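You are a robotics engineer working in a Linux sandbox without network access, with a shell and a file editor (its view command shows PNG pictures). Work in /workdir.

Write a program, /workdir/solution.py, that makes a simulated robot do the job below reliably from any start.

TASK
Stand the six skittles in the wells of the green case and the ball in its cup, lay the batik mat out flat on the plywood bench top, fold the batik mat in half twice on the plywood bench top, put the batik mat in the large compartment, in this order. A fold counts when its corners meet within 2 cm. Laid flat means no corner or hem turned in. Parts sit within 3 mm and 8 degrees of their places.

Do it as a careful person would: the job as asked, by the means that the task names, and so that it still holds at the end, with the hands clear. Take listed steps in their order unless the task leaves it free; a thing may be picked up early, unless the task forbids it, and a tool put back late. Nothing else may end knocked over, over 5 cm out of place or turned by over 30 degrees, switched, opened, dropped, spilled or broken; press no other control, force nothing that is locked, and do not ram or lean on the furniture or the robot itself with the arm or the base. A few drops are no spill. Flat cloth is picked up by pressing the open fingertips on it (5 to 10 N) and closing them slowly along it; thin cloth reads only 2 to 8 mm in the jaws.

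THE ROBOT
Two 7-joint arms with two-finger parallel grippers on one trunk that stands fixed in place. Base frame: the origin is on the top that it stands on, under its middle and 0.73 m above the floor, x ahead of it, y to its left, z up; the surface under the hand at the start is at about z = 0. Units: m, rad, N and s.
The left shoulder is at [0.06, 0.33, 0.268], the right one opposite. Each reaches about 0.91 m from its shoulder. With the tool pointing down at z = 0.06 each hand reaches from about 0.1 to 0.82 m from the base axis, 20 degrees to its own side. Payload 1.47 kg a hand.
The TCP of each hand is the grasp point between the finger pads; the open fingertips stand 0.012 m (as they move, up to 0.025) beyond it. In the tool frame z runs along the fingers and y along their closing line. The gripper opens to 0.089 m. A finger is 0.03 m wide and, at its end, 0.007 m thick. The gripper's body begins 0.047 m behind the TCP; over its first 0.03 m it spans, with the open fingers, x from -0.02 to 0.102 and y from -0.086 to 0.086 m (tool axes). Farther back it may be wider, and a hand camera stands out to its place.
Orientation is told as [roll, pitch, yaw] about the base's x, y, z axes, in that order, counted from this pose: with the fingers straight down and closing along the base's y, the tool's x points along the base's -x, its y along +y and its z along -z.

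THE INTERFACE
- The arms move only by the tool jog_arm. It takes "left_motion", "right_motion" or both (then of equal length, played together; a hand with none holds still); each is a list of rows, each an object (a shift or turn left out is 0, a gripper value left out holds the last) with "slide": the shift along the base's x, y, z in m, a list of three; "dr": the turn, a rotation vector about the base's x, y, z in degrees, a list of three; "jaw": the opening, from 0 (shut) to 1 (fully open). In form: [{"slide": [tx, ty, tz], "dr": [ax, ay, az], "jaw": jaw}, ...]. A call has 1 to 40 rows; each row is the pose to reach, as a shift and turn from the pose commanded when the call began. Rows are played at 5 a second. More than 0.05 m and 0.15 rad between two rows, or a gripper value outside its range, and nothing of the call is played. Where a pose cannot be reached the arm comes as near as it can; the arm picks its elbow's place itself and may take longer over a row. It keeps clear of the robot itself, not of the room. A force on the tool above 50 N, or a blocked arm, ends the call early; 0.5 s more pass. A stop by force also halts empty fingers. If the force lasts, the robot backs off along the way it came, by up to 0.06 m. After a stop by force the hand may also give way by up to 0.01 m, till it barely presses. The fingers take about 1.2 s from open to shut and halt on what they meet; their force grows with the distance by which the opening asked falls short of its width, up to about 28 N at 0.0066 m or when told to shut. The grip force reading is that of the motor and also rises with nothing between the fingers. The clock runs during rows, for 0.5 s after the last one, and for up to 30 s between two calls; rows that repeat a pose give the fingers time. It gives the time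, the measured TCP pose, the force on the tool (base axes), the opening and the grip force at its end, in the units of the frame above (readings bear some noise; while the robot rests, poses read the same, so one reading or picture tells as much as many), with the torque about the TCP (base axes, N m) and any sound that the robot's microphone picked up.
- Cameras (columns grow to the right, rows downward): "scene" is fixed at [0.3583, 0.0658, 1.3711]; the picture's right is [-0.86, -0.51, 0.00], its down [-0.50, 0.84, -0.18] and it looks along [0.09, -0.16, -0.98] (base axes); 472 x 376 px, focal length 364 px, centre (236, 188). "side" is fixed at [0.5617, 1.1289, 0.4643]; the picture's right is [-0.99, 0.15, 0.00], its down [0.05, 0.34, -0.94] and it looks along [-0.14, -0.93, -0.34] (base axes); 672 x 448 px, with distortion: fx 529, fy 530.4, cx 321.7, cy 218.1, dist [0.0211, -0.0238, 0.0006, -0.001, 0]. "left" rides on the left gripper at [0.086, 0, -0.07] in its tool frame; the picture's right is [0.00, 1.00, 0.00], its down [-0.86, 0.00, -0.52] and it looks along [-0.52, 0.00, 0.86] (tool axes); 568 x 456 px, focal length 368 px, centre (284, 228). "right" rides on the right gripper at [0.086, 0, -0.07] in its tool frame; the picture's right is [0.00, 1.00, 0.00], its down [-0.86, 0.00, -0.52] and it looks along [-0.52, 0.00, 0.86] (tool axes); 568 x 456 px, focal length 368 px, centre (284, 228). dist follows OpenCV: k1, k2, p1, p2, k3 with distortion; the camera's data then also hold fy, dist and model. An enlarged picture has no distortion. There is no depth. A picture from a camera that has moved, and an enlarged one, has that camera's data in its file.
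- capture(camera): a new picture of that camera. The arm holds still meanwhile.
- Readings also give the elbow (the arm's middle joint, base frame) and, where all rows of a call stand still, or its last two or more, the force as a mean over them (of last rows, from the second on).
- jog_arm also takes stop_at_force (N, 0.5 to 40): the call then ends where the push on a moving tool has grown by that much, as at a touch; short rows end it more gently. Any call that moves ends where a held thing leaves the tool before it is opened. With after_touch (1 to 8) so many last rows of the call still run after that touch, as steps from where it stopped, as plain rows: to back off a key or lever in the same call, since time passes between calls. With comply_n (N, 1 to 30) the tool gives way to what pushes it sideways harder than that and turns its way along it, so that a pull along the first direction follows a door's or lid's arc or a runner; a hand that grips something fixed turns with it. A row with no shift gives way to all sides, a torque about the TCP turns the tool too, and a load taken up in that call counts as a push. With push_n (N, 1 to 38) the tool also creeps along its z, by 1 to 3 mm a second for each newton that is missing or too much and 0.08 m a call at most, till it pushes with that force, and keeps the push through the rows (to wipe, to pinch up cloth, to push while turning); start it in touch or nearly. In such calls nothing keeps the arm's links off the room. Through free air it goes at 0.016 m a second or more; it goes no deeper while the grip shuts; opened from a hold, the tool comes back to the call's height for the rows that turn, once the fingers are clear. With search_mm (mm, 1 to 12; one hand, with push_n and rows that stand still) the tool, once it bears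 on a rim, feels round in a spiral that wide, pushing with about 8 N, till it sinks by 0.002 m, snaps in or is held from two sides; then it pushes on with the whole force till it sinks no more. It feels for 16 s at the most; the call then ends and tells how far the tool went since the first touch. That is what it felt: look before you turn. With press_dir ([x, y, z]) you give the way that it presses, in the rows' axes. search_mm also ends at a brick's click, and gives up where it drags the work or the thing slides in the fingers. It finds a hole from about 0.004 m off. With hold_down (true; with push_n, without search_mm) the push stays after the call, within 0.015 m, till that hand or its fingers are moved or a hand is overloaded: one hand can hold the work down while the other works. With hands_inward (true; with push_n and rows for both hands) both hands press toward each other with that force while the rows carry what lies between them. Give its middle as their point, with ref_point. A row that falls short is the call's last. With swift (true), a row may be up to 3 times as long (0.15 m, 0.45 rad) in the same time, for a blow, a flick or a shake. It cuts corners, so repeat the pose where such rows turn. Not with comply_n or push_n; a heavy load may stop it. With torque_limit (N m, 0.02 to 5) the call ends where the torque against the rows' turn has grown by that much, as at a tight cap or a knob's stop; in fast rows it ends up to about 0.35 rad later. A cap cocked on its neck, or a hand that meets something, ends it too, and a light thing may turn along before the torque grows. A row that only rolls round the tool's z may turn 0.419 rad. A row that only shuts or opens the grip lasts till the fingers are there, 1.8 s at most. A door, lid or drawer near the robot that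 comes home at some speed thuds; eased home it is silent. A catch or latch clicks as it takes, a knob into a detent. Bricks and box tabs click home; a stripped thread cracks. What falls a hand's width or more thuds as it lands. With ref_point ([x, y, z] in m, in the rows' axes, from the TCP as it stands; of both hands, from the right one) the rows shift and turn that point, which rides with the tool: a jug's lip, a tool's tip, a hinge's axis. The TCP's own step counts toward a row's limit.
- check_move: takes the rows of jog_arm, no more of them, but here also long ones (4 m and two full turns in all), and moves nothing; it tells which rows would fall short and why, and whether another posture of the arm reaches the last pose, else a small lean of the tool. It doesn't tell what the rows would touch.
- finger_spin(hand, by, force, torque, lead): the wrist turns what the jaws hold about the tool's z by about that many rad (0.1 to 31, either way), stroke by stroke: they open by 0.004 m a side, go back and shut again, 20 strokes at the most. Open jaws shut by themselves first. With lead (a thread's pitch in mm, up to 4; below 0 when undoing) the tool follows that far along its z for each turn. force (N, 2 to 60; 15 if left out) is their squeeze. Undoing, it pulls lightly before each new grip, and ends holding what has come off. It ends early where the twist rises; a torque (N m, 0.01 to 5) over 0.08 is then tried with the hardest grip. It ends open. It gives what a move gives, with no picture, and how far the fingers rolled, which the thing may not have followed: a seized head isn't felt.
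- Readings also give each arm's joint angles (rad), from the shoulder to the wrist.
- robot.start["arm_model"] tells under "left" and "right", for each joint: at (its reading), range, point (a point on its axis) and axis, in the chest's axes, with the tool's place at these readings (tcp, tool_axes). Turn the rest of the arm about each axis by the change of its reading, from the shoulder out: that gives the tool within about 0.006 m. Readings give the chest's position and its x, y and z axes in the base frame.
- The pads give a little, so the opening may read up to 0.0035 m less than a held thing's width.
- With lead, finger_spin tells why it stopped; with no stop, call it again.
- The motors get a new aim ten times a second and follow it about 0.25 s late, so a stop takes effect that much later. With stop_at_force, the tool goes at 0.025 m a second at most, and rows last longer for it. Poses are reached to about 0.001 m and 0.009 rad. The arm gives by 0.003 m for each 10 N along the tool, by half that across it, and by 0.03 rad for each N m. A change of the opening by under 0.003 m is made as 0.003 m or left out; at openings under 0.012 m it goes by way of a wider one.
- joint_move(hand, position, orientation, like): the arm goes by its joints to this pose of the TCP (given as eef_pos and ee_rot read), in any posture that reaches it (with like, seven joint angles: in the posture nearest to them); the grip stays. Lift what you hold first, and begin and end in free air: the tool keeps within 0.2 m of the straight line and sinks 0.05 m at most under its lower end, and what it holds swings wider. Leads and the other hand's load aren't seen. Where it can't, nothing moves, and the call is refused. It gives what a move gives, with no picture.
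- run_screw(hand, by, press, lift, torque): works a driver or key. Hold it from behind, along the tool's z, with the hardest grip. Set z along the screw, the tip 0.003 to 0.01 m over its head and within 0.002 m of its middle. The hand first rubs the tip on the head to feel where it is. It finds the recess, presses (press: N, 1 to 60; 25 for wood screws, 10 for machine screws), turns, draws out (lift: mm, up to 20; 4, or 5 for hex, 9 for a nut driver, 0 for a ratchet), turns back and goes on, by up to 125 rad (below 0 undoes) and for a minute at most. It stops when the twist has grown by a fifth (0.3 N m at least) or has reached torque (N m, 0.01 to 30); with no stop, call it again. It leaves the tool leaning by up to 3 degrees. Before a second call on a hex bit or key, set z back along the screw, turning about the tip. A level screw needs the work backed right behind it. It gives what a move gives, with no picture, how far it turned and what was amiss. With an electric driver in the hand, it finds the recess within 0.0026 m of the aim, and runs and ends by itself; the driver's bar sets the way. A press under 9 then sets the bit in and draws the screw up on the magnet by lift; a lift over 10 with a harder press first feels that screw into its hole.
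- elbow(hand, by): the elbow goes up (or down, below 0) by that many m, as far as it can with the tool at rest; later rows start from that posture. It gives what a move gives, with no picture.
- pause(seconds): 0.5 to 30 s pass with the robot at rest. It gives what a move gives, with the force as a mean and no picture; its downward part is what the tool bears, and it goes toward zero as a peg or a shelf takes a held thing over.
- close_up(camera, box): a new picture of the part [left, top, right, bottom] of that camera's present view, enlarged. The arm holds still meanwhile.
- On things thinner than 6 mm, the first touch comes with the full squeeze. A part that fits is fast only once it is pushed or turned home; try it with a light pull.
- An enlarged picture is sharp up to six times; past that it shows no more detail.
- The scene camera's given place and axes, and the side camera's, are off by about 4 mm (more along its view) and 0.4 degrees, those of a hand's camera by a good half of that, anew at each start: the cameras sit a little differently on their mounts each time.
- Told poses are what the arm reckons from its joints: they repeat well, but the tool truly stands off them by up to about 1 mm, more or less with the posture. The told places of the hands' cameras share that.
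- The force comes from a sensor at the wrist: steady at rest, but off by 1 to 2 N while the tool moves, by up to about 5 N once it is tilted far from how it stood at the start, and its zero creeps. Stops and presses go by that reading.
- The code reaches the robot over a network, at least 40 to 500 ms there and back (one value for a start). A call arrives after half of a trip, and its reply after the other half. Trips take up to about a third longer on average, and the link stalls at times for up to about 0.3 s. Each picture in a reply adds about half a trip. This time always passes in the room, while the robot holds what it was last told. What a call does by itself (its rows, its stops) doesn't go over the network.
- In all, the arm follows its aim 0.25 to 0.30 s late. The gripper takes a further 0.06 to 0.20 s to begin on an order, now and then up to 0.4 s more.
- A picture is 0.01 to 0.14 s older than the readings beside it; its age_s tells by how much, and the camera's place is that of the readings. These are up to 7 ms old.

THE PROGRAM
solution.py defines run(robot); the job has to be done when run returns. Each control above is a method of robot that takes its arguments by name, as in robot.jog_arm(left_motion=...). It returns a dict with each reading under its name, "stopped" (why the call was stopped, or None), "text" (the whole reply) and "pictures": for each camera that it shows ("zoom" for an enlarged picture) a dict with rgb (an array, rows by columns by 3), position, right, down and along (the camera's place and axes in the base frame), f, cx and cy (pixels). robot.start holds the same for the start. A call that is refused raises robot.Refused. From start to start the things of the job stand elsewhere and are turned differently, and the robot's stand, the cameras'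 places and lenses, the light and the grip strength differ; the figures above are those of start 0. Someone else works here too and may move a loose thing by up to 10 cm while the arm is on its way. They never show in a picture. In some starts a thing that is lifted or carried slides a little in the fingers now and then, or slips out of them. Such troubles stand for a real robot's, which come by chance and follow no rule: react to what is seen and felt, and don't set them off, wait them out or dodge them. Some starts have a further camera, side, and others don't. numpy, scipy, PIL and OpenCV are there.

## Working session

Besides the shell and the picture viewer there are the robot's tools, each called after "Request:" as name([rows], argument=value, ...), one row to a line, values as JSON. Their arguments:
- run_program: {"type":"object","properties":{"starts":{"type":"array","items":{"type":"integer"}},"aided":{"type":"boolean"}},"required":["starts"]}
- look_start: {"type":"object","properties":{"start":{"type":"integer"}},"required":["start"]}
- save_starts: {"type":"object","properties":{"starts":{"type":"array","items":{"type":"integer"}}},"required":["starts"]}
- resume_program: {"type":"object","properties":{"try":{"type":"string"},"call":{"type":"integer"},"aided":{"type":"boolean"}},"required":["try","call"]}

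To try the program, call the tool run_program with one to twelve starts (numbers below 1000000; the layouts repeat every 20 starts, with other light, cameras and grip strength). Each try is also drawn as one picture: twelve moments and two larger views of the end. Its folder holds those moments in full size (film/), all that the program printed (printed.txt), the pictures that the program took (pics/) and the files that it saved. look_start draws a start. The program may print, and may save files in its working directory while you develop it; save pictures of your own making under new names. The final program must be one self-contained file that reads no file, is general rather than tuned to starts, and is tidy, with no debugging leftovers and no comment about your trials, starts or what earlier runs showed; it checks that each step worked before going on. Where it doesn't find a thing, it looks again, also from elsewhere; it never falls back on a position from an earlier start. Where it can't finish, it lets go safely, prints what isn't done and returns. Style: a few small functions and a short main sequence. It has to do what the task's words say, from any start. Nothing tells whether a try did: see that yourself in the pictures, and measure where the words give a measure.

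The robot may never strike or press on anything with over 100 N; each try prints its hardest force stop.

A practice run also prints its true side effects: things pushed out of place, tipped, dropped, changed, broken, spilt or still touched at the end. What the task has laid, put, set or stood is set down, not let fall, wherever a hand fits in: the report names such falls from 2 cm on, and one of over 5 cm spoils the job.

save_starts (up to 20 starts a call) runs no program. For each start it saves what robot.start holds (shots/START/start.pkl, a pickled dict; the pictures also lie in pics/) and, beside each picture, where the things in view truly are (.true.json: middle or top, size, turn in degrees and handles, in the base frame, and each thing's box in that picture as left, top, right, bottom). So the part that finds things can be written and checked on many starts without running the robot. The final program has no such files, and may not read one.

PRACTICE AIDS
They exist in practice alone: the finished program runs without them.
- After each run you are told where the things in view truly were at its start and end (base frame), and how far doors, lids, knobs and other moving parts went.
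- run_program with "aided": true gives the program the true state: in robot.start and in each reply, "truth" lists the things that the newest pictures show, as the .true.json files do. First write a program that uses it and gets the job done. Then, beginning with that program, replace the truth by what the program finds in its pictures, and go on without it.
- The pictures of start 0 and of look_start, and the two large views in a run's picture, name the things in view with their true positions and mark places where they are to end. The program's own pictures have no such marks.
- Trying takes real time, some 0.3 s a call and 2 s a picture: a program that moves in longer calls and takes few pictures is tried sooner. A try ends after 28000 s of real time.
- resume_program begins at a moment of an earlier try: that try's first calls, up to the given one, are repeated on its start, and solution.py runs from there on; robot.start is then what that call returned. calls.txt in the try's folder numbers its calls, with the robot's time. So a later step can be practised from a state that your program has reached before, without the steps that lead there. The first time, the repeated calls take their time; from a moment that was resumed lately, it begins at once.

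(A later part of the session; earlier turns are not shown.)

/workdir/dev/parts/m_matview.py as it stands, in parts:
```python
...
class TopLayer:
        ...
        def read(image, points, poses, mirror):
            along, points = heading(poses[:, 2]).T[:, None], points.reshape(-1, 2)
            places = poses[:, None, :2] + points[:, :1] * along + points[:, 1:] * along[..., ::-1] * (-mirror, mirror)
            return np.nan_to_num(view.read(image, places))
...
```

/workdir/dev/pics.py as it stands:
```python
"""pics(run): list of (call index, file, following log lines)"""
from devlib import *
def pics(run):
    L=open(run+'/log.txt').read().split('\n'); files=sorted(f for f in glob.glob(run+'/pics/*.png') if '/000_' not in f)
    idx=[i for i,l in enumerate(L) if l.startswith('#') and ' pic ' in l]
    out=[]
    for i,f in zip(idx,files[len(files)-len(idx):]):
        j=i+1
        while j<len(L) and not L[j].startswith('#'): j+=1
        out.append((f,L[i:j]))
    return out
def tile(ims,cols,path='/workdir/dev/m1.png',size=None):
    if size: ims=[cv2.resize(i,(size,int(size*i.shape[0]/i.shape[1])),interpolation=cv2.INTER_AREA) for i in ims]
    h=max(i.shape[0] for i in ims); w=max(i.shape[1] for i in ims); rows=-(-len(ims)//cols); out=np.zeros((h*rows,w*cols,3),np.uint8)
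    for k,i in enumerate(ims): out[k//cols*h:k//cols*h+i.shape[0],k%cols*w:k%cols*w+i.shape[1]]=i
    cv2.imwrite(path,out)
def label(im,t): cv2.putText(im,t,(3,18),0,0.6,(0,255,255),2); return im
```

```bash
cd /workdir; cat dev/t43.py; python3 dev/t43.py 080 6 0 1 2 3 4 5
```

```text
import sys,re; sys.path.insert(0,'/workdir/dev')
from pics import *
ims=[]; RUN=sys.argv[1]; N=int(sys.argv[2])
for s in sys.argv[3:]:
    P=pics(f'/workdir/runs/{RUN}_start{s}'); row=[]
    for i,(f,l) in enumerate(P):
        if not any(x.startswith('    area') for x in l): continue
        p=cam(f); im=p['rgb'][:,:,::-1].copy(); m=[x for x in l if 'MAT' in x]
        Q=lambda q:tuple(int(t) for t in project(p,np.array(q,float)))
        if m:
            for k,q in enumerate(eval(re.search(r'\[\[.*?\]\]',m[0])[0])): cv2.putText(im,str(k),Q(q),0,0.9,(255,255,255),2)
        for x in (P[i+1][1] if i+1<len(P) else []):
            if x.startswith('   take'): cv2.circle(im,Q([*[float(t) for t in re.findall(r'\[(.*?)\]',x)[1].split()],0]),9,(0,0,255),2)
        tag=' '.join(x.split()[0]+' '+x.split()[-1][:4] for x in l if x.startswith(('   tail','   peak','   edge')))
        row.append(label(im[:,40:432].copy(),f'{s} '+tag))
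    row=row[:N]; ims+=row+[np.zeros_like(row[0])]*(N-len(row))
tile(ims,min(N,8),size=250)
```

View /workdir/dev/m1.png

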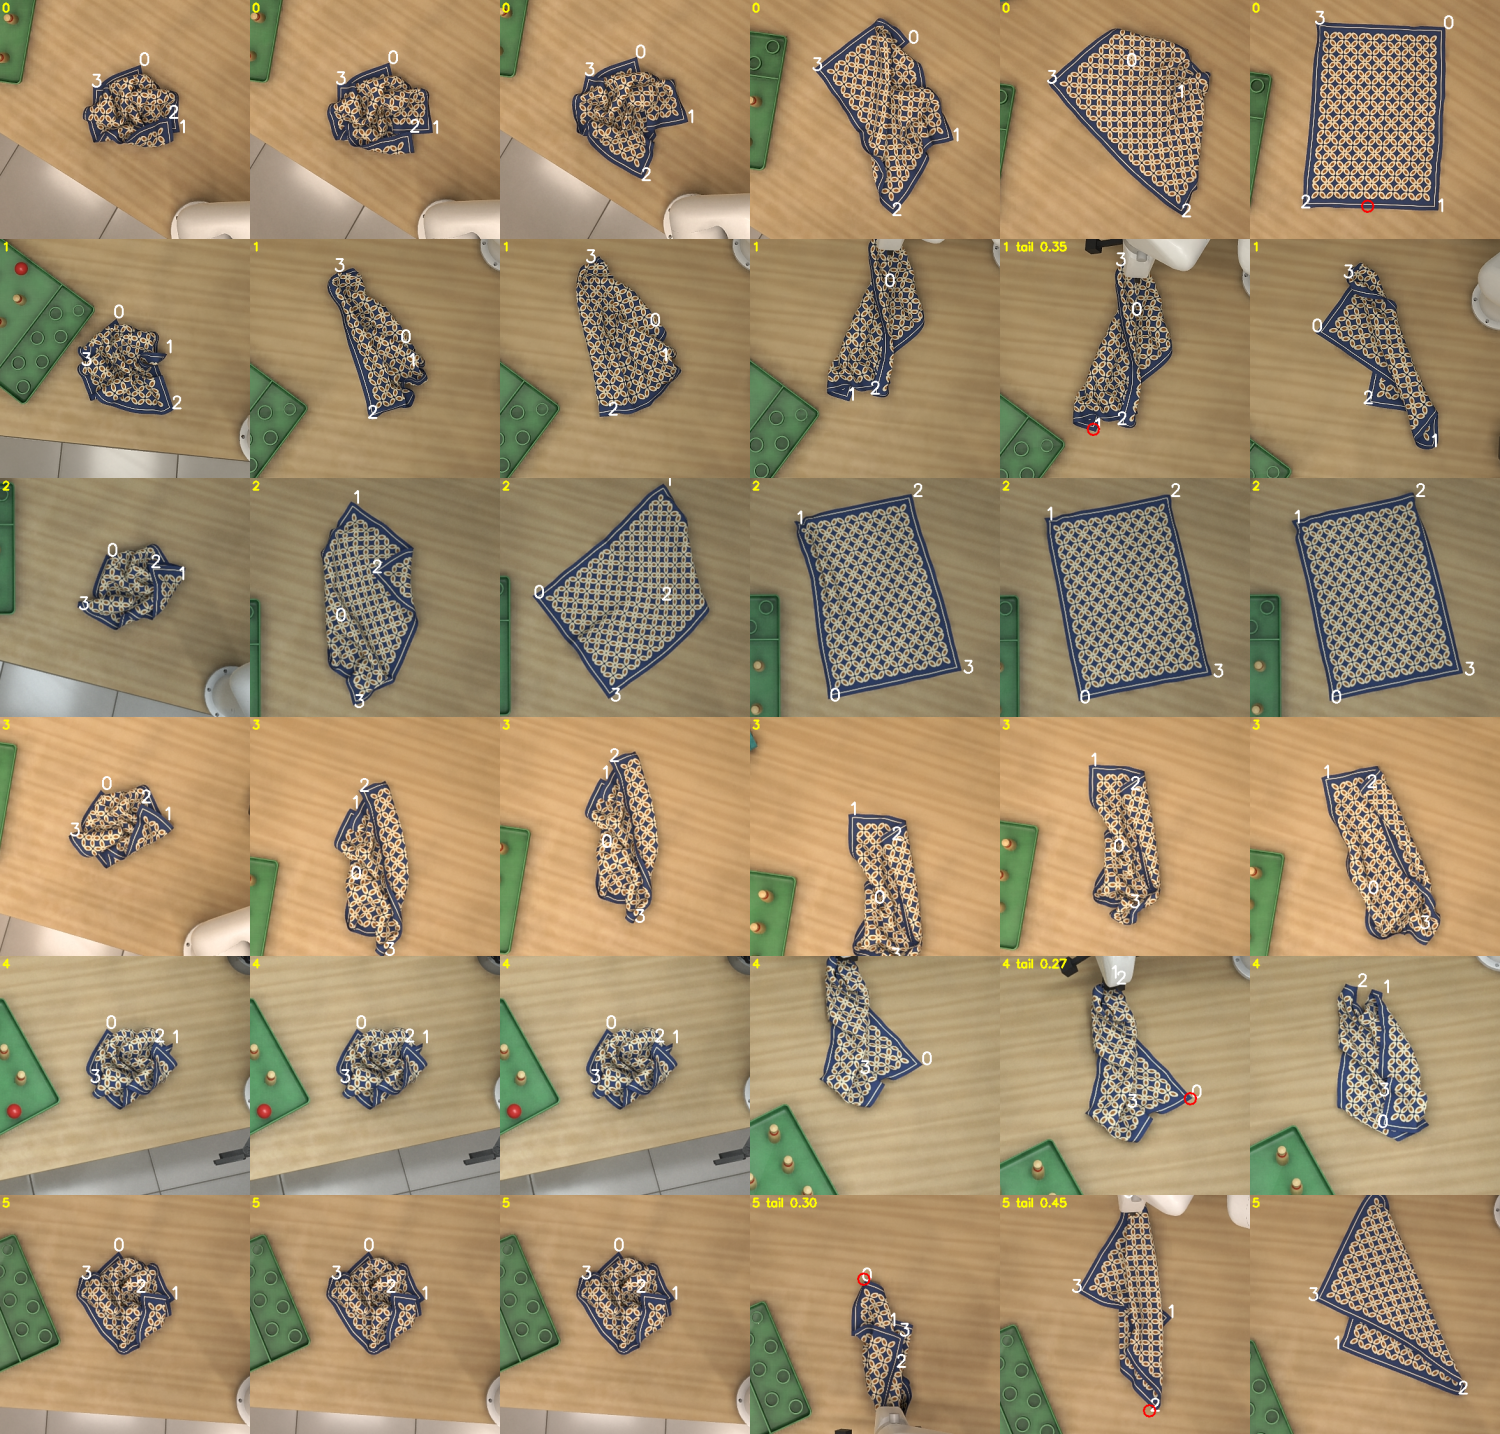

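```bash
cd /workdir; python3 - <<'E'
import re
s=open('dev/t43.py').read()
s=s.replace("        if not any(x.startswith('    area') for x in l): continue","        if not any(x.startswith('    area') for x in l) or (ONLY and row and not any(x.startswith(('   spread','   step')) for x in l)): continue").replace("ims=[];","import os; ONLY=os.environ.get('ONLY'); ims=[];")
s=s.replace("for x in (P[i+1][1] if i+1<len(P) else []):","nxt=[]\n        for g,m2 in P[i+1:]:\n            if any(x.startswith('    area') for x in m2): break\n            nxt+=m2\n        for x in nxt:")
s=s.replace("for x in l if x.startswith(('   tail','   peak','   edge')))","for x in l if x.startswith(('   tail','   peak','   edge')))+' '.join(x.split('area')[1][:6] for x in l if x.startswith(('   spread','   step')))")
open('dev/t43.py','w').write(s)
E
ONLY=1 python3 dev/t43.py 080 6 6 7 8 9 10 11; cat dev/parts/b_arm.py
```

```text
# ---------------------------------------------------------------- the arms

class Arm:
    """Kinematics of one arm, to foresee its posture along a move."""

    def __init__(self, start, hand):
        model, chest = start["arm_model"][hand], np.array(start["chest position"])
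        self.zero, self.range = np.array(model["at"]), np.array(model["range"])
        self.points, self.axes = model["point"] + chest, np.array([unit(a) for a in model["axis"]])
        self.tcp, self.tool_axes = model["tcp"] + chest, np.array(model["tool_axes"]).T
        self.shoulder = self.points[0]
        self.swivels = (0.65, 0.85, 0.5, 1.05, 0.25) if hand == "right" else (0.0, 0.3, -0.3)

    def outward(self, p):
        return bearing(p[:2] - self.shoulder[:2])

    def twist(self, p, camera_side):
        """How far the wrist is turned from the middle of its range with the camera on this bearing."""
        return wrap(camera_side - self.outward(p) + self.swivels[0])

    def radius(self, p):
        return np.linalg.norm(np.asarray(p)[..., :2] - self.shoulder[:2], axis=-1)

    def leaning(self, place, axes):
        """A pose with the tool leaning outward as far as the arm needs to reach it."""
        for lean in np.radians(np.arange(0, 61, 3)):
            leant = turn(at(-lean * left_of(heading(self.outward(place))), 0)) @ axes
            if gap(place - 0.25 * leant[:, 2], self.shoulder) < 0.705:
                break
        return place, leant

    def forward(self, q):
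        rot, shift, points, axes = np.eye(3), np.zeros(3), np.zeros((7, 3)), np.zeros((7, 3))
        for i in range(7):
            points[i], axes[i] = rot @ self.points[i] + shift, rot @ self.axes[i]
            step = turn(axes[i] * (q[i] - self.zero[i]))
            rot, shift = step @ rot, step @ (shift - points[i]) + points[i]
        return rot @ self.tcp + shift, rot @ self.tool_axes, points, axes

    def solve(self, q, pose, swivel=None):
        """The joint angles nearest to q for a pose, with the elbow swung left by swivel; or None."""
        q = np.array(q, float)
        for _ in range(40):
            p, rot, points, axes = self.forward(q)
            error = np.r_[pose[0] - p, turn_between(rot, pose[1])]
            jacobian = np.vstack([np.cross(axes, p - points).T, axes.T])
            if swivel is not None:
                reach, upper = unit(points[4] - points[0]), points[3] - points[0]
                side = unit(np.cross(UP, reach))
                error = np.r_[error, np.linalg.norm(np.cross(reach, upper)) * np.sin(swivel) - side @ upper]
                jacobian = np.vstack([jacobian, np.r_[np.cross(axes[:3], points[3] - points[:3]) @ side, np.zeros(4)]])
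            if np.abs(error[:6]).max() < 3e-4 and np.abs(error).max() < 3e-3:
                return q
            change = jacobian.T @ np.linalg.solve(jacobian @ jacobian.T + 1e-4 * np.eye(len(error)), error)
            q += change * min(1.0, 0.4 / np.abs(change).max())
        return None

    def swivel(self, q):
        """How far the elbow is swung to the left of its highest place."""
        points = self.forward(q)[2]
        reach, upper = unit(points[4] - points[0]), points[3] - points[0]
        side = unit(np.cross(UP, reach))
        return np.arctan2(side @ upper, np.cross(reach, side) @ upper)

    def strayed(self, q):
        """Whether the right elbow has drifted toward the wall or the pole."""
        swivel = self.swivel(q)
        return self.swivels[0] and (swivel < 0.48 or swivel > 0.7 and gap(self.forward(q)[2][3, :2], POLE) < 0.17)

    def tucked(self, q):
        """The posture with a strayed elbow swung back, else q itself."""
        if self.strayed(q):
            better = self.solve(q, self.forward(q)[:2], 0.7 if self.swivel(q) < 0.6 else 0.53)
            if self.sound(better):
                return better
        return q

    def clearance(self, q):
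        """How far the arm's links stay from the wall, the pole and the things on the bench."""
        _, _, points, axes = self.forward(q)
        knuckle = points[4] + axes[4] * ((points[3] - points[4]) @ axes[4])
        widest = min(min(points[3, 1], knuckle[1]) - 0.07 * axes[3, 1], points[4, 1] - 0.05 * axes[5, 1]) - 0.055
        return min(widest - WALL_Y, points[3, 2] - 0.2, gap(points[3, :2], POLE) - 0.14)

    def sound(self, q, margin=0.0):
        if q is None or q[3] < 0.6 or min((q - self.range[:, 0]).min(), (self.range[:, 1] - q).min()) < 0.08:
            return False
        return self.clearance(q) > margin

    def follow(self, q, poses, margin=0.0):
        """The posture after the arm has followed these poses from q, or None if it can't."""
        for pose in poses:
            q = self.solve(self.tucked(q), pose)
            if not self.sound(q, margin):
                return None
        return q

    def rows_till_tuck(self, q, poses):
        """How many of these poses the arm can follow before its elbow needs seeing to."""
        for rows, pose in enumerate(poses, 1):
            q = self.solve(q, pose)
            if q is None or self.strayed(q):
                return rows
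        return len(poses)

    def postures(self, pose, now):
        """Sound elbow-up postures for a pose, the preferred ones first."""
        wrist = pose[0] - 0.25 * pose[1][:, 2]
        if gap(wrist, self.shoulder) > 0.73:
            return
        seed = np.array([np.sign(self.axes[0, 2]) * self.outward(wrist), 0.1, 0, 1.8, 0, 1.25, 0])
        _, rot, _, axes = self.forward(seed)
        seed[6] = np.arctan2(np.cross(rot[:, 0], pose[1][:, 0]) @ axes[6], rot[:, 0] @ pose[1][:, 0])
        for swivel in self.swivels:
            q = self.solve(seed, pose, swivel)
            if q is not None:
                twins = [np.r_[wrap(t[:3]), t[3:6], wrap(t[6])] for t in (q, np.r_[q[0] + np.pi, -q[1], q[2] + np.pi, q[3:]])]
                yield from sorted(filter(self.sound, twins), key=lambda t: gap(t, now))

    def posture(self, pose, now, then=()):
        """A posture for a pose that is safely reached from `now` and lets the poses in `then` follow, or None."""
        least = min(self.clearance(now), 0) - 0.002
        safe = [q for q in self.postures(pose, now)
                if all(self.clearance(now + t * (q - now)) > least for t in np.linspace(0, 1, 12))]
        return next((q for margin in (0.02, 0) for q in safe if self.follow(q, then, margin) is not None), None)


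class Rig:
    """The robot: its latest readings, checked moves and pictures."""

    def __init__(self, robot):
        self.robot, self.now = robot, robot.start
        self.arms = {hand: Arm(robot.start, hand) for hand in HANDS}
        self.scene = robot.start["pictures"]["scene"]
        self.errors = {"scene": np.zeros(3), **{hand: sideways_error(robot.start["pictures"][hand]) for hand in HANDS}}

    def pose(self, hand):
        return (np.array(self.now[hand + "_eef_pos"]),
                Rotation.from_euler("xyz", self.now[hand + "_ee_rot"]).as_matrix() @ FINGERS_DOWN)

    def place(self, hand):
        return self.pose(hand)[0]

    def joints(self, hand):
        return np.array(self.now[hand + "_joint angles"])

    def opening(self, hand):
        return self.now[hand + "_opening"]

    def order(self, name, **arguments):
        try:
            reply = getattr(self.robot, name)(**arguments)
        except self.robot.Refused as refusal:
            raise Trouble(f"{name} was refused: {refusal}")
        if "left_eef_pos" in reply:
            self.now = reply
        return reply

    def picture(self, camera):
        return remount(self.order("capture", camera=camera)["pictures"][camera], self.errors[camera])

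    def close_up(self, place, radius):
        """An enlarged scene picture of a round patch of the bench."""
        size = np.array(self.scene["rgb"].shape[1::-1])
        rim = project(self.scene, [at(place + radius * heading(a), 0) for a in np.arange(0, 6.28, 0.5)])
        half = size / 2 * min(1.0, (np.ptp(rim, axis=0) / size).max())
        middle = np.clip((rim.min(0) + rim.max(0)) / 2, half, size - half)
        box = np.r_[middle - half, middle + half].round().astype(int).tolist()
        return remount(self.order("close_up", camera="scene", box=box)["pictures"]["zoom"], self.errors["scene"])

    def jaws(self, widths, rows=1, rest=0, poses=None, **options):
        """Take the fingers to {hand: opening} in even steps, then rest. The hands follow {hand: pose for an opening}."""
        motions = {}
        for hand, width in widths.items():
            steps = np.r_[np.linspace(self.opening(hand), width, rows + 1), [width] * rest]
            path = [poses[hand](step) if poses else self.pose(hand) for step in steps]
            motions[hand + "_motion"] = [row(path[0], pose, step) for pose, step in zip(path[1:], steps[1:])]
        return not self.order("jog_arm", **motions, **options)["stopped"]

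    def tuck(self, hand):
        """Swing a strayed elbow back, with the tool at rest."""
        arm, q = self.arms[hand], self.joints(hand)
        rise = arm.forward(arm.tucked(q))[2][3, 2] - arm.forward(q)[2][3, 2]
        if arm.strayed(q) and arm.swivel(q) < 0.08:
            self.swing(hand, self.pose(hand))
        elif abs(rise) > 0.01:
            self.order("elbow", hand=hand, by=float(rise))

    def swing(self, hand, pose, then=()):
        """Go by the joints through free air, into a posture that suits the poses that come next."""
        q = self.arms[hand].posture(pose, self.joints(hand), then)
        if q is None:
            raise Trouble(f"the {hand} hand can't reach {np.round(pose[0], 2)}")
        angles = Rotation.from_matrix(pose[1] @ FINGERS_DOWN).as_euler("xyz")
        self.order("joint_move", hand=hand, position=pose[0].tolist(), orientation=angles.tolist(), like=q.tolist())
        if gap(self.place(hand), pose[0]) > 0.01:
            raise Trouble(f"the {hand} hand was held up on its way")

    def paths(self, waypoints, step):
        """One pose a row for each hand, along straight lines through waypoints {hand: (place, axes)}."""
        here = {hand: self.pose(hand) for hand in HANDS if any(hand in w for w in waypoints)}
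        paths = {hand: [] for hand in here}
        for waypoint in waypoints:
            goal = {hand: tuple(old if new is None else np.array(new, float)
                                for old, new in zip(here[hand], waypoint.get(hand, (None, None)))) for hand in here}
            rows = max(between(here[hand], goal[hand], step) for hand in here)
            for hand in here:
                paths[hand] += line(here[hand], goal[hand], rows)
            here = goal
        return paths

    def move(self, *waypoints, step=0.04, width=None, **options):
        """Move along straight lines; tells whether the hands got there unstopped."""
        paths = self.paths(waypoints, step)
        for hand, path in paths.items():
            low = self.place(hand)[2] < 0.09
            if self.arms[hand].follow(self.joints(hand), path, -0.01 * low) is None:
                if low:
                    raise Trouble(f"the {hand} arm can't follow its path")
                self.swing(hand, self.pose(hand), path)
        while any(paths.values()):
            for hand in paths:
                self.tuck(hand)
            rows = min(self.arms[hand].rows_till_tuck(self.joints(hand), path[:40]) for hand, path in paths.items())
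            motions = {hand + "_motion": [row(self.pose(hand), pose, width) for pose in path[:rows]]
                       for hand, path in paths.items()}
            reply = self.order("jog_arm", **motions, **options)
            if reply["stopped"] or any(gap(self.place(hand), path[rows - 1][0]) > 0.008 for hand, path in paths.items()):
                return False
            paths = {hand: path[rows:] for hand, path in paths.items()}
        return True

    def go(self, *waypoints, **options):
        """A move that must not be stopped."""
        if not self.move(*waypoints, **options):
            raise Trouble(f"a move ended early ({self.now.get('stopped') or 'it fell short'})")

    def rise(self, hands, z):
        low = {hand: self.arms[hand].leaning(at(self.place(hand), z), self.pose(hand)[1])
               for hand in hands if self.place(hand)[2] < z - 0.01}
        if low:
            self.go(low)

    def travel(self, goals, then=None, width=None):
        """Take empty hands over everything on the bench to {hand: (place, axes)}, ready for the poses in `then`."""
        self.rise(goals, SAFE_Z)
        for hand, (place, axes) in goals.items():
            over = self.arms[hand].leaning(at(place, SAFE_Z), axes) if place[2] < SAFE_Z else (place, axes)
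            self.swing(hand, over, [(place, axes), *(then or {}).get(hand, [])])
        if width is not None or any(place[2] < SAFE_Z for place, _ in goals.values()):
            self.go(goals, width=width)

    def park(self, *hands):
        """Hold the hands high and to the sides, out of the scene camera's way."""
        goals = {hand: (np.array(PARKING[hand]), tool(0.0, 1.1)) for hand in hands}
        self.travel({hand: goal for hand, goal in goals.items() if gap(self.place(hand), goal[0]) > 0.02})
```

View /workdir/dev/m1.png

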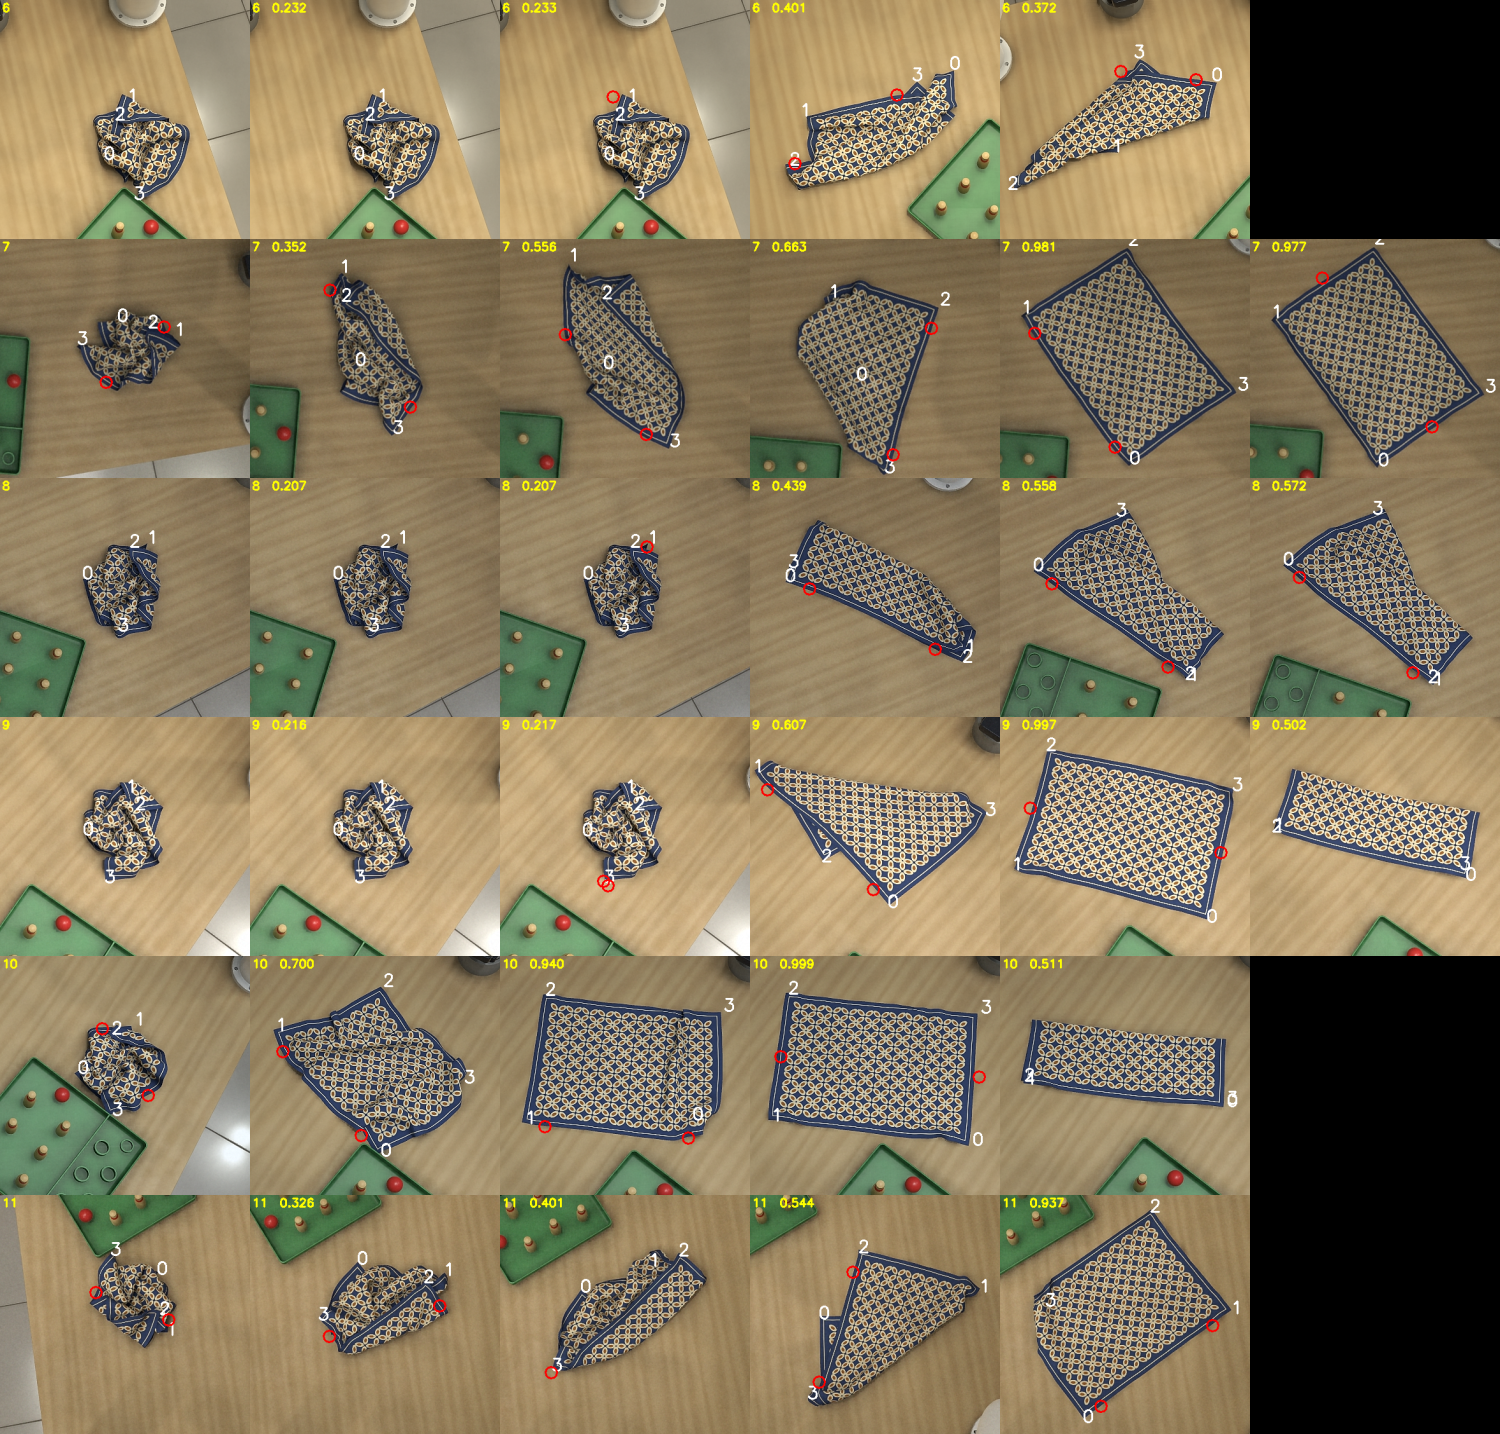

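```bash
cd /workdir; for s in 4 5 6 8 9; do echo "== $s"; grep -n -B3 -m1 "Looking again" runs/080_start$s/log.txt | cut -c1-330; grep -m3 "joint_move" runs/080_start$s/calls.txt | tail -1| cut -c1-300; done; echo; grep -B4 "Looking again the left" runs/080_start0/log.txt | cut -c1-260; echo; grep -B4 "Looking again a move" runs/080_start[46]/log.txt | cut -c1-420
```

```text
== 4
14-   site [ 0.39 -0.05] 5.0 margin 0.06
15-   best 2.328 206
16-#7 t13.9 joint L [0.325 0.259 0.19 ] r[   0    0 -165] F[0.1, -0.3, 0.2] o88.8 c0.22 s-0.0
17:Looking again joint_move was refused: it found no way there; nothing moved
7 13.9 s joint_move
== 5
14-   site [ 0.39 -0.05] 5.0 margin 0.06
15-   best 2.98 1562
16-#7 t11.9 joint L [0.429 0.178 0.19 ] r[  0   0 126] F[0.2, 0.0, 0.3] o88.8 c0.23 s-0.0
17:Looking again joint_move was refused: it found no way there; nothing moved
7 11.9 s joint_move
== 6
14-   site [ 0.4  -0.07] 14.999999999999998 margin 0.0531778016906239
15-   best 2.747 1548
16-#7 t10.8 joint L [0.421 0.325 0.19 ] r[  0   0 148] F[-0.4, 0.0, 0.3] o88.8 c0.21 s-0.0
17:Looking again joint_move was refused: it found no way there; nothing moved
7 10.8 s joint_move
== 8
14-   site [ 0.39 -0.05] 5.0 margin 0.06
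15-   best 2.54 818
16-#7 t11.4 joint L [0.424 0.199 0.19 ] r[  0   0 165] F[0.2, 0.1, 0.0] o88.7 c0.22 s-0.0
17:Looking again joint_move was refused: it found no way there; nothing moved
7 11.4 s joint_move
== 9
14-   site [ 0.39 -0.05] 5.0 margin 0.06
15-   best 2.645 740
16-#7 t12.0 joint L [0.374 0.219 0.189] r[  0   0 166] F[0.0, -0.1, -0.1] o88.8 c0.22 s-0.0
17:Looking again joint_move was refused: it found no way there; nothing moved
7 12.0 s joint_move

#14 t21.7 jog_a L [0.372 0.264 0.03 ] r[  0   0 139] F[0.1, 0.1, 0.4] o39.6 c0.24 s0.0 R [0.238 0.134 0.03 ] r[  0   0 117] F[0.1, -0.2, 0.0] o40.1 c0.01 s0.6
#15 t23.6 jog_a L [0.372 0.264 0.027] r[  0   0 139] F[-1.6, 0.9, 7.8] o40.1 c0.24 s0.0 R [0.24  0.135 0.026] r[ -1   0 117] F[0.8, -1.1, 6.3] o40.3 c0.00 s0.6
#16 t33.0 jog_a L [0.373 0.264 0.028] r[  0   0 139] F[-0.6, 0.4, 7.0] o6.0 c0.24 s0.0 R [0.239 0.136 0.027] r[  0   0 117] F[0.2, -0.2, 6.9] o2.9 c0.00 s0.6
#17 t34.6 jog_a L [0.372 0.264 0.044] r[  0   0 140] F[-0.2, 0.0, 0.0] o2.4 c0.23 s0.0 R [0.238 0.134 0.042] r[  0   0 117] F[0.0, -0.2, -0.4] o2.4 c0.01 s0.6
Looking again the left arm can't follow its path
--
#32 t59.5 jog_a L [0.395 0.26  0.026] r[  0   0 138] F[-1.2, 1.1, 5.9] o39.6 c0.25 s0.0 R [0.242 0.119 0.027] r[ -1   0 122] F[0.6, -0.6, 5.8] o40.1 c-0.00 s0.7
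#33 t65.7 jog_a L [0.396 0.26  0.026] r[  0   0 138] F[-0.2, 0.4, 7.2] o1.9 c0.25 s0.0 R [0.243 0.119 0.028] r[  0   0 122] F[0.9, -0.4, 6.8] o8.4 c-0.00 s0.7
#34 t66.9 elbow R [0.243 0.119 0.028] r[ -1   0 122] F[0.8, -0.5, 8.6] o8.4 c0.02 s0.6
#35 t68.4 jog_a L [0.394 0.26  0.045] r[  0   0 138] F[-0.1, 0.1, 0.1] o1.7 c0.24 s0.0 R [0.241 0.118 0.042] r[  0   0 122] F[0.1, -0.2, -0.4] o2.4 c0.02 s0.6
Looking again the left arm can't follow its path

runs/080_start4/log.txt-#45 t84.4 jog_a R [ 0.411 -0.289  0.19 ] r[   0    0 -175] F[-0.4, -0.1, -0.4] o43.2 c0.05 s0.8
runs/080_start4/log.txt-#46 t87.0 joint R [ 0.5   -0.349  0.639] r[  0  63 180] F[1.1, -0.9, -2.1] o43.2 c0.06 s0.6
runs/080_start4/log.txt-#47 t88.4 jog_a L [ 0.307 -0.043  0.16 ] r[   0    0 -113] F[-0.1, 0.0, 0.1] o1.6 c0.20 s0.0
runs/080_start4/log.txt-#48 t91.9 jog_a L [ 0.369 -0.008  0.33 ] r[  2  10 152] F[0.4, -0.1, 0.7] o0.0 c0.24 s0.0 stopped in row 14 (left hand): the held thing left the tool; the commanded pose is now the measured one
runs/080_start4/log.txt:Looking again a move ended early (stopped in row 14 (left hand): the held thing left the tool; the commanded pose is now the measured one)
--
runs/080_start6/log.txt-#45 t76.9 jog_a R [ 0.462 -0.302  0.191] r[   0    0 -165] F[0.1, -0.3, 0.0] o42.8 c0.09 s0.6
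runs/080_start6/log.txt-#46 t79.7 joint R [ 0.5  -0.35  0.64] r[   0   63 -180] F[-0.1, 0.1, 0.3] o42.8 c0.06 s0.6
runs/080_start6/log.txt-#47 t81.0 jog_a L [0.371 0.001 0.16 ] r[  -1    0 -136] F[-0.2, -0.9, -0.3] o1.5 c0.21 s0.0
runs/080_start6/log.txt-#48 t88.5 jog_a L [0.366 0.155 0.166] r[  0   0 167] F[-0.3, -0.6, -0.2] o0.0 c0.24 s0.0 stopped in row 34 (left hand): the held thing left the tool; the commanded pose is now the measured one
runs/080_start6/log.txt:Looking again a move ended early (stopped in row 34 (left hand): the held thing left the tool; the commanded pose is now the measured one)
--
runs/080_start6/log.txt-#94 t182.7 jog_a L [0.251 0.109 0.026] r[   0    0 -115] F[-1.4, 0.5, 12.1] o2.4 c0.22 s-0.0 R [ 0.186 -0.031  0.028] r[  0   0 -67] F[-0.3, -0.8, 6.5] o6.4 c0.09 s0.6
runs/080_start6/log.txt-#95 t184.2 jog_a L [0.249 0.111 0.044] r[   0    0 -115] F[-0.6, -1.1, -0.1] o2.4 c0.23 s-0.0 R [ 0.186 -0.032  0.045] r[  0   0 -68] F[0.4, 0.0, -0.3] o3.2 c0.10 s0.7
runs/080_start6/log.txt-#96 t185.4 jog_a L [0.249 0.111 0.12 ] r[   0    0 -115] F[-0.8, -0.9, -0.2] o2.4 c0.27 s-0.0 R [ 0.185 -0.032  0.12 ] r[  0   0 -68] F[0.2, 0.6, -0.2] o3.2 c0.10 s0.8
runs/080_start6/log.txt-#97 t189.2 jog_a L [ 0.462 -0.068  0.417] r[  -3    0 -153] F[5.6, -16.9, 1.9] o2.4 c0.21 s-0.0 R [ 0.31  -0.128  0.419] r[   3   -1 -151] F[-7.0, 15.2, -2.1] o2.8 c0.07 s1.0
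runs/080_start6/log.txt:Looking again a move ended early (it fell short)
```

```bash
cd /workdir; grep -E "^   spread" runs/080_start{2,5,7,3,9,10,0}/log.txt | awk '$7>0.9 || $8>0.9 || $6>0.9' | grep -E "area (0\.9|1\.0)" | cut -c5-260; cat dev/parts/a_head.py | sed -n 1,83p
```

```text
/080_start2/log.txt:   spread sides [286 410] area 0.966 flaws [14  2 10  1] 14 bare 18 true [[149, 211, 1], [143, -185, 24], [-132, -201, 1], [-148, 210, 2]] gaps [276 297 397 411 490 499]
/080_start2/log.txt:   spread sides [290 411] area 1.008 flaws [0 0 5 0] 6 bare 49 true [[145, 213, 1], [142, -198, 15], [-148, -203, 1], [-150, 211, 1]] gaps [291 294 411 414 503 509]
/080_start2/log.txt:   spread sides [291 413] area 1.006 flaws [9 1 4 1] 12 bare 94 true [[148, 211, 1], [146, -195, 11], [-139, -202, 1], [-148, 214, 1]] gaps [285 296 406 416 503 503]
/080_start5/log.txt:   spread sides [288 405] area 0.986 flaws [3 6 0 1] 7 bare 240 true [[-133, -216, 5], [-133, 192, 11], [160, 199, 1], [158, -208, 1]] gaps [291 293 408 408 496 508]
/080_start5/log.txt:   spread sides [291 401] area 0.988 flaws [1 0 3 0] 11 bare 189 true [[-135, -209, 3], [-134, 201, 2], [157, 206, 1], [160, -204, 1]] gaps [291 295 410 411 500 508]
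/080_start7/log.txt:   spread sides [287 403] area 0.981 flaws [ 3  2  5 10] 9 bare 58 true [[133, 198, 14], [138, -207, 1], [-155, -204, 1], [-157, 203, 1]] gaps [291 292 405 406 494 505]
/080_start7/log.txt:   spread sides [285 405] area 0.977 flaws [1 1 7 3] 6 bare 0 true [[140, 200, 10], [143, -199, 1], [-149, -209, 1], [-148, 206, 2]] gaps [288 293 400 415 499 501]
/080_start9/log.txt:   spread sides [292 407] area 0.997 flaws [11  5  2  2] 10 bare 3 true [[154, 199, 1], [153, -205, 11], [-131, -210, 1], [-131, 195, 21]] gaps [284 286 404 405 490 498]
/080_start10/log.txt:   spread sides [293 389] area 0.940 flaws [ 2  8  1 37] 31 bare 50 true [[100, 141, 7], [148, -191, 1], [-148, -189, 1], [-154, 192, 4]] gaps [260 295 335 381 413 488]
/080_start10/log.txt:   spread sides [291 407] area 0.999 flaws [1 1 4 2] 8 bare 5 true [[148, 209, 1], [146, -194, 1], [-145, -200, 1], [-149, 210, 3]] gaps [291 297 403 410 501 503]
/080_start0/log.txt:   spread sides [291 406] area 0.999 flaws [3 6 2 1] 7 bare 0 true [[-140, -203, 1], [-139, 202, 8], [151, 211, 9], [152, -196, 6]] gaps [289 292 406 407 493 506]
import itertools

import cv2
import numpy as np
from scipy import ndimage, optimize
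from scipy.spatial.transform import Rotation

HANDS = ("left", "right")
SIDE = {"left": 1, "right": -1}
OTHER = {"left": "right", "right": "left"}
UP = np.array([0.0, 0.0, 1.0])
RIGHT_ANGLE = np.pi / 2
FINGERS_DOWN = np.diag([-1.0, 1.0, -1.0])
FULL_OPENING = 0.0888
FINGERTIP = 0.0245                    # how far the nearly shut fingers reach beyond the TCP
WALL_Y = -0.465                       # the right arm stays on this side of the wall
POLE = np.array([-0.1, 0.0])          # the pole between the arms, at the height of the elbows
SAFE_Z = 0.19                         # a TCP at this height passes over everything on the bench
PARKING = {"left": (0.38, 0.48, 0.48), "right": (0.5, -0.35, 0.64)}


class Trouble(Exception):
    """A step did not work out."""


# ---------------------------------------------------------------- geometry

def unit(v):
    return np.asarray(v, float) / max(np.linalg.norm(v), 1e-12)


def heading(angle):
    return np.array([np.cos(angle), np.sin(angle)])


def bearing(v):
    return np.arctan2(v[1], v[0])


def left_of(v):
    return np.array([-v[1], v[0]])


def wrap(angle):
    return (angle + np.pi) % (2 * np.pi) - np.pi


def at(xy, z):
    return np.array([xy[0], xy[1], z])


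def gap(a, b):
    return float(np.linalg.norm(np.asarray(a) - b))


def turn(vector):
    return cv2.Rodrigues(np.asarray(vector, float))[0]


def turn_between(a, b):
    return Rotation.from_matrix(b @ a.T).as_rotvec()


def tool(camera_side, lean=0.0, toward=0.0):
    """Tool axes: the camera on the given bearing, the fingers leaning toward a bearing."""
    return turn(at(-lean * left_of(heading(toward)), 0)) @ turn(UP * (camera_side + np.pi)) @ FINGERS_DOWN


def between(a, b, step, twist=0.13):
    """How many rows it takes from pose a to pose b."""
    return max(1, int(np.ceil(max(gap(a[0], b[0]) / step, np.linalg.norm(turn_between(a[1], b[1])) / twist))))


def line(a, b, rows):
    spin = turn_between(a[1], b[1])
    return [(a[0] + (b[0] - a[0]) * t, turn(spin * t) @ a[1]) for t in np.arange(1, rows + 1) / rows]


def row(a, b, width=None):
    """A row of a call that begins at pose a and reaches pose b."""
    jaw = {} if width is None else {"jaw": float(np.clip(width / FULL_OPENING, 0, 1))}
    return {"slide": (b[0] - a[0]).tolist(), "dr": np.degrees(turn_between(a[1], b[1])).tolist(), **jaw}
```

```bash
cd /workdir; cat dev/t44.py dev/pics.py; cat dev/parts/d_bench.py; for s in 0 1 2 3 7 10 11; do grep -m3 -E "^#[789] .* joint" runs/080_start$s/log.txt | cut -c1-110; done
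```

```text
import sys,re,time; sys.path.insert(0,'/workdir/dev')
from pics import *
import pics as PP, devlib
ims=[]
G=devlib.__dict__; G['log']=lambda *a:None; G['tick']=lambda *a:None
class Got(Exception): pass
def show(run,f,l):
    p=cam(f); im=p['rgb'][:,:,::-1].copy(); m=[x for x in l if 'MAT' in x]
    C=np.array(eval(re.search(r'\[\[.*?\]\]',m[0])[0])); v=MatView(p,C[:,:2].mean(0))
    st=start(int(run.split('start')[-1])%20); rig=FakeRig(st); rig.picture=lambda c:rig.scene
    kit=Kit(rig); t=[t for t in json.load(open(f"/workdir/shots/{int(run.split('start')[-1])%20}/pics/000_scene.true.json"))['things'] if 'case' in t['name']][0]; kit.case=Frame(t['centre'][:2],heading(np.radians(t['yaw']))); kit.skittles=list(WELLS); kit.ball=CUP; mat=Spreading(rig,kit)
    def take(pinches,then=None): raise Got(pinches)
    mat.take=take; mat.hang_out=lambda v:take({})
    t=time.time()
    try: mat.flatten(v)
    except Got as g: P=g.args[0]
    Q=lambda q:tuple((project(p,at(q,0))).astype(int).tolist())
    for h,pi in P.items():
        col=(0,255,0) if h=='left' else (0,0,255)
        cv2.circle(im,Q(pi.spot.tip),7,col,2); cv2.line(im,Q(pi.spot.tip),Q(pi.spot.tip+0.1*pi.camera*left_of(pi.spot.inward)),col,2)
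    cv2.arrowedLine(im,Q(v.middle),Q(v.middle+(0,0.04)),(255,0,255),2)
    ims.append(label(im[:,40:432].copy(),run[-3:]+' %.2f %s %.1fs'%(v.area/LONG/SHORT,[pi.facing for pi in P.values()][:1],time.time()-t)))
if sys.argv[1]=='heap':
    for run in sorted(glob.glob('/workdir/runs/079_*'))+sorted(glob.glob('/workdir/runs/078_*')):
        show(run,*[(f,l) for f,l in pics(run) if any(x.startswith('    area') for x in l)][0])
else:
    for run in sorted(glob.glob(f'/workdir/runs/{sys.argv[1]}_*')):
        for f,l in pics(run):
            s=[x for x in l if x.startswith('   spread')]
            if s and float(re.search(r'area (\S+)',s[0])[1])<0.965: show(run,f,l)
tile(ims,7,size=280)
"""pics(run): list of (call index, file, following log lines)"""
from devlib import *
def pics(run):
    L=open(run+'/log.txt').read().split('\n'); files=sorted(f for f in glob.glob(run+'/pics/*.png') if '/000_' not in f)
    idx=[i for i,l in enumerate(L) if l.startswith('#') and ' pic ' in l]
    out=[]
    for i,f in zip(idx,files[len(files)-len(idx):]):
        j=i+1
        while j<len(L) and not L[j].startswith('#'): j+=1
        out.append((f,L[i:j]))
    return out
def tile(ims,cols,path='/workdir/dev/m1.png',size=None):
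    if size: ims=[cv2.resize(i,(size,int(size*i.shape[0]/i.shape[1])),interpolation=cv2.INTER_AREA) for i in ims]
    h=max(i.shape[0] for i in ims); w=max(i.shape[1] for i in ims); rows=-(-len(ims)//cols); out=np.zeros((h*rows,w*cols,3),np.uint8)
    for k,i in enumerate(ims): out[k//cols*h:k//cols*h+i.shape[0],k%cols*w:k%cols*w+i.shape[1]]=i
    cv2.imwrite(path,out)
def label(im,t): cv2.putText(im,t,(3,18),0,0.6,(0,255,255),2); return im

# ---------------------------------------------------------------- the bench

class Bench(Plan):
    """The free part of the bench top, from the scene camera."""

    def __init__(self, rig, picture):
        super().__init__(picture, (0.5, 0.0), 0.7, z=0.005, cell=0.004)
        self.arms = rig.arms
        wood = ((abs(self.u) < 0.12) & (abs(self.v) < 0.1) & (self.light > 30)).astype(np.uint8)
        wood = cv2.morphologyEx(wood, cv2.MORPH_OPEN, disc(5))
        x, y = np.moveaxis(self.places(np.indices(wood.shape)[::-1].transpose(1, 2, 0)), -1, 0)
        free = cv2.fillConvexPoly(np.zeros_like(wood), cv2.convexHull(cv2.findNonZero(wood)), 1)
        free &= (x > 0.125) & (y > WALL_Y) & (y < rig.arms["left"].shoulder[1] + 0.04)
        coloured = ((self.u > 0.25) & (self.v < 0.33 * self.u) & (self.light > 20)).astype(np.uint8)
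        for blob in cv2.findContours(cv2.morphologyEx(coloured, cv2.MORPH_OPEN, disc(2)),
                                     cv2.RETR_EXTERNAL, cv2.CHAIN_APPROX_SIMPLE)[0]:
            cv2.fillConvexPoly(free, cv2.convexHull(blob), 0)
        self.room = ndimage.distance_transform_edt(free) * self.cell

    def room_at(self, places):
        return np.nan_to_num(self.read(self.room, np.atleast_2d(places)))

    def site(self, cover, grips, angles):
        """The frame (origin, ahead) with most room for the points in cover and easy reach to those in grips.

        The first of the angles is preferred."""
        x, y, angle = (g.ravel() for g in np.meshgrid(np.arange(0.2, 0.65, 0.01), np.arange(-0.35, 0.25, 0.01),
                                                      np.radians(angles)))
        origin, ahead = np.c_[x, y], heading(angle).T
        margin = np.full(len(x), 0.06)
        for a, b in cover:
            margin = np.minimum(margin, self.room_at(origin + a * ahead + b * left_of(ahead.T).T) - 0.02)
        for hand, points in grips.items():
            for a, b in points:
                place = origin + a * ahead + b * left_of(ahead.T).T
                own, other = (self.arms[h].radius(place) for h in (hand, OTHER[hand]))
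                margin = np.minimum.reduce([margin, own - 0.25, 0.69 - own, other - 0.3, place[:, 1] - WALL_Y - 0.11])
        best = np.argmax(margin - 0.02 * abs(angle - np.radians(angles[0])))
        log("site", origin[best], np.degrees(angle[best]), "margin", margin[best])
        return Frame(origin[best], ahead[best])


class Frame:
    """A place and a direction on the bench."""

    def __init__(self, origin, ahead):
        self.origin, self.ahead, self.left = np.asarray(origin, float), unit(ahead), left_of(unit(ahead))

    def __call__(self, ahead, left):
        return self.origin + ahead * self.ahead + left * self.left

    def local(self, points):
        return (np.asarray(points) - self.origin) @ np.c_[self.ahead, self.left]

    def world(self, points):
        """Points in space, given as ahead, left and height."""
        return np.c_[self.origin + points[:, :2] @ [self.ahead, self.left], points[:, 2]]

    def moved(self, change):
        return Frame(self.origin + change[:2], heading(bearing(self.ahead) + change[2]))


def abreast(left, right):
    """The frame between two places that has the one to its left and the other to its right."""
    return Frame((left[:2] + right[:2]) / 2, left_of(right - left))
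#7 t11.0 joint L [0.368 0.261 0.19 ] r[  0   0 138] F[-0.2, 0.5, 0.4] o88.8 c0.22 s0.0
#8 t14.5 joint R [0.235 0.133 0.19 ] r[  0   0 118] F[0.2, -0.3, -0.4] o88.8 c0.03 s0.8
#7 t10.4 joint L [0.302 0.238 0.19 ] r[  0   0 115] F[0.2, 0.3, -0.1] o88.7 c0.25 s-0.0
#8 t13.4 joint R [0.478 0.192 0.19 ] r[  0   0 -71] F[-0.3, 0.2, -0.3] o88.7 c0.14 s0.7
#7 t9.2 joint L [0.383 0.23  0.19 ] r[  0   0 164] F[-0.1, 0.2, -0.1] o88.8 c0.22 s-0.0
#8 t12.0 joint R [0.283 0.066 0.19 ] r[  0   0 136] F[-0.2, 0.0, 0.0] o88.8 c0.04 s0.8
#7 t9.6 joint L [0.398 0.197 0.19 ] r[  0   0 151] F[-0.1, -0.2, 0.0] o88.8 c0.22 s-0.0
#8 t12.6 joint R [0.269 0.061 0.19 ] r[  0   0 130] F[0.1, 0.1, 0.0] o88.8 c0.07 s0.6
#7 t12.1 joint L [0.407 0.195 0.19 ] r[  0   0 137] F[0.3, -0.1, 0.3] o88.8 c0.22 s-0.0
#8 t15.9 joint R [0.263 0.102 0.19 ] r[  0   0 101] F[-0.1, 0.1, 0.0] o88.8 c0.08 s0.5
#7 t9.4 joint L [0.452 0.231 0.19 ] r[  0   0 149] F[0.3, 0.2, 0.3] o88.7 c0.23 s-0.0
#8 t12.5 joint R [0.384 0.09  0.19 ] r[  0   0 125] F[0.1, 0.3, 0.0] o88.7 c0.05 s0.7
#7 t14.4 joint L [0.45  0.213 0.19 ] r[  0   0 147] F[-0.2, 0.0, -0.2] o88.8 c0.23 s-0.0
#8 t17.2 joint R [0.37  0.088 0.19 ] r[  0   0 172] F[0.4, 0.4, -0.1] o88.8 c0.05 s0.6
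```

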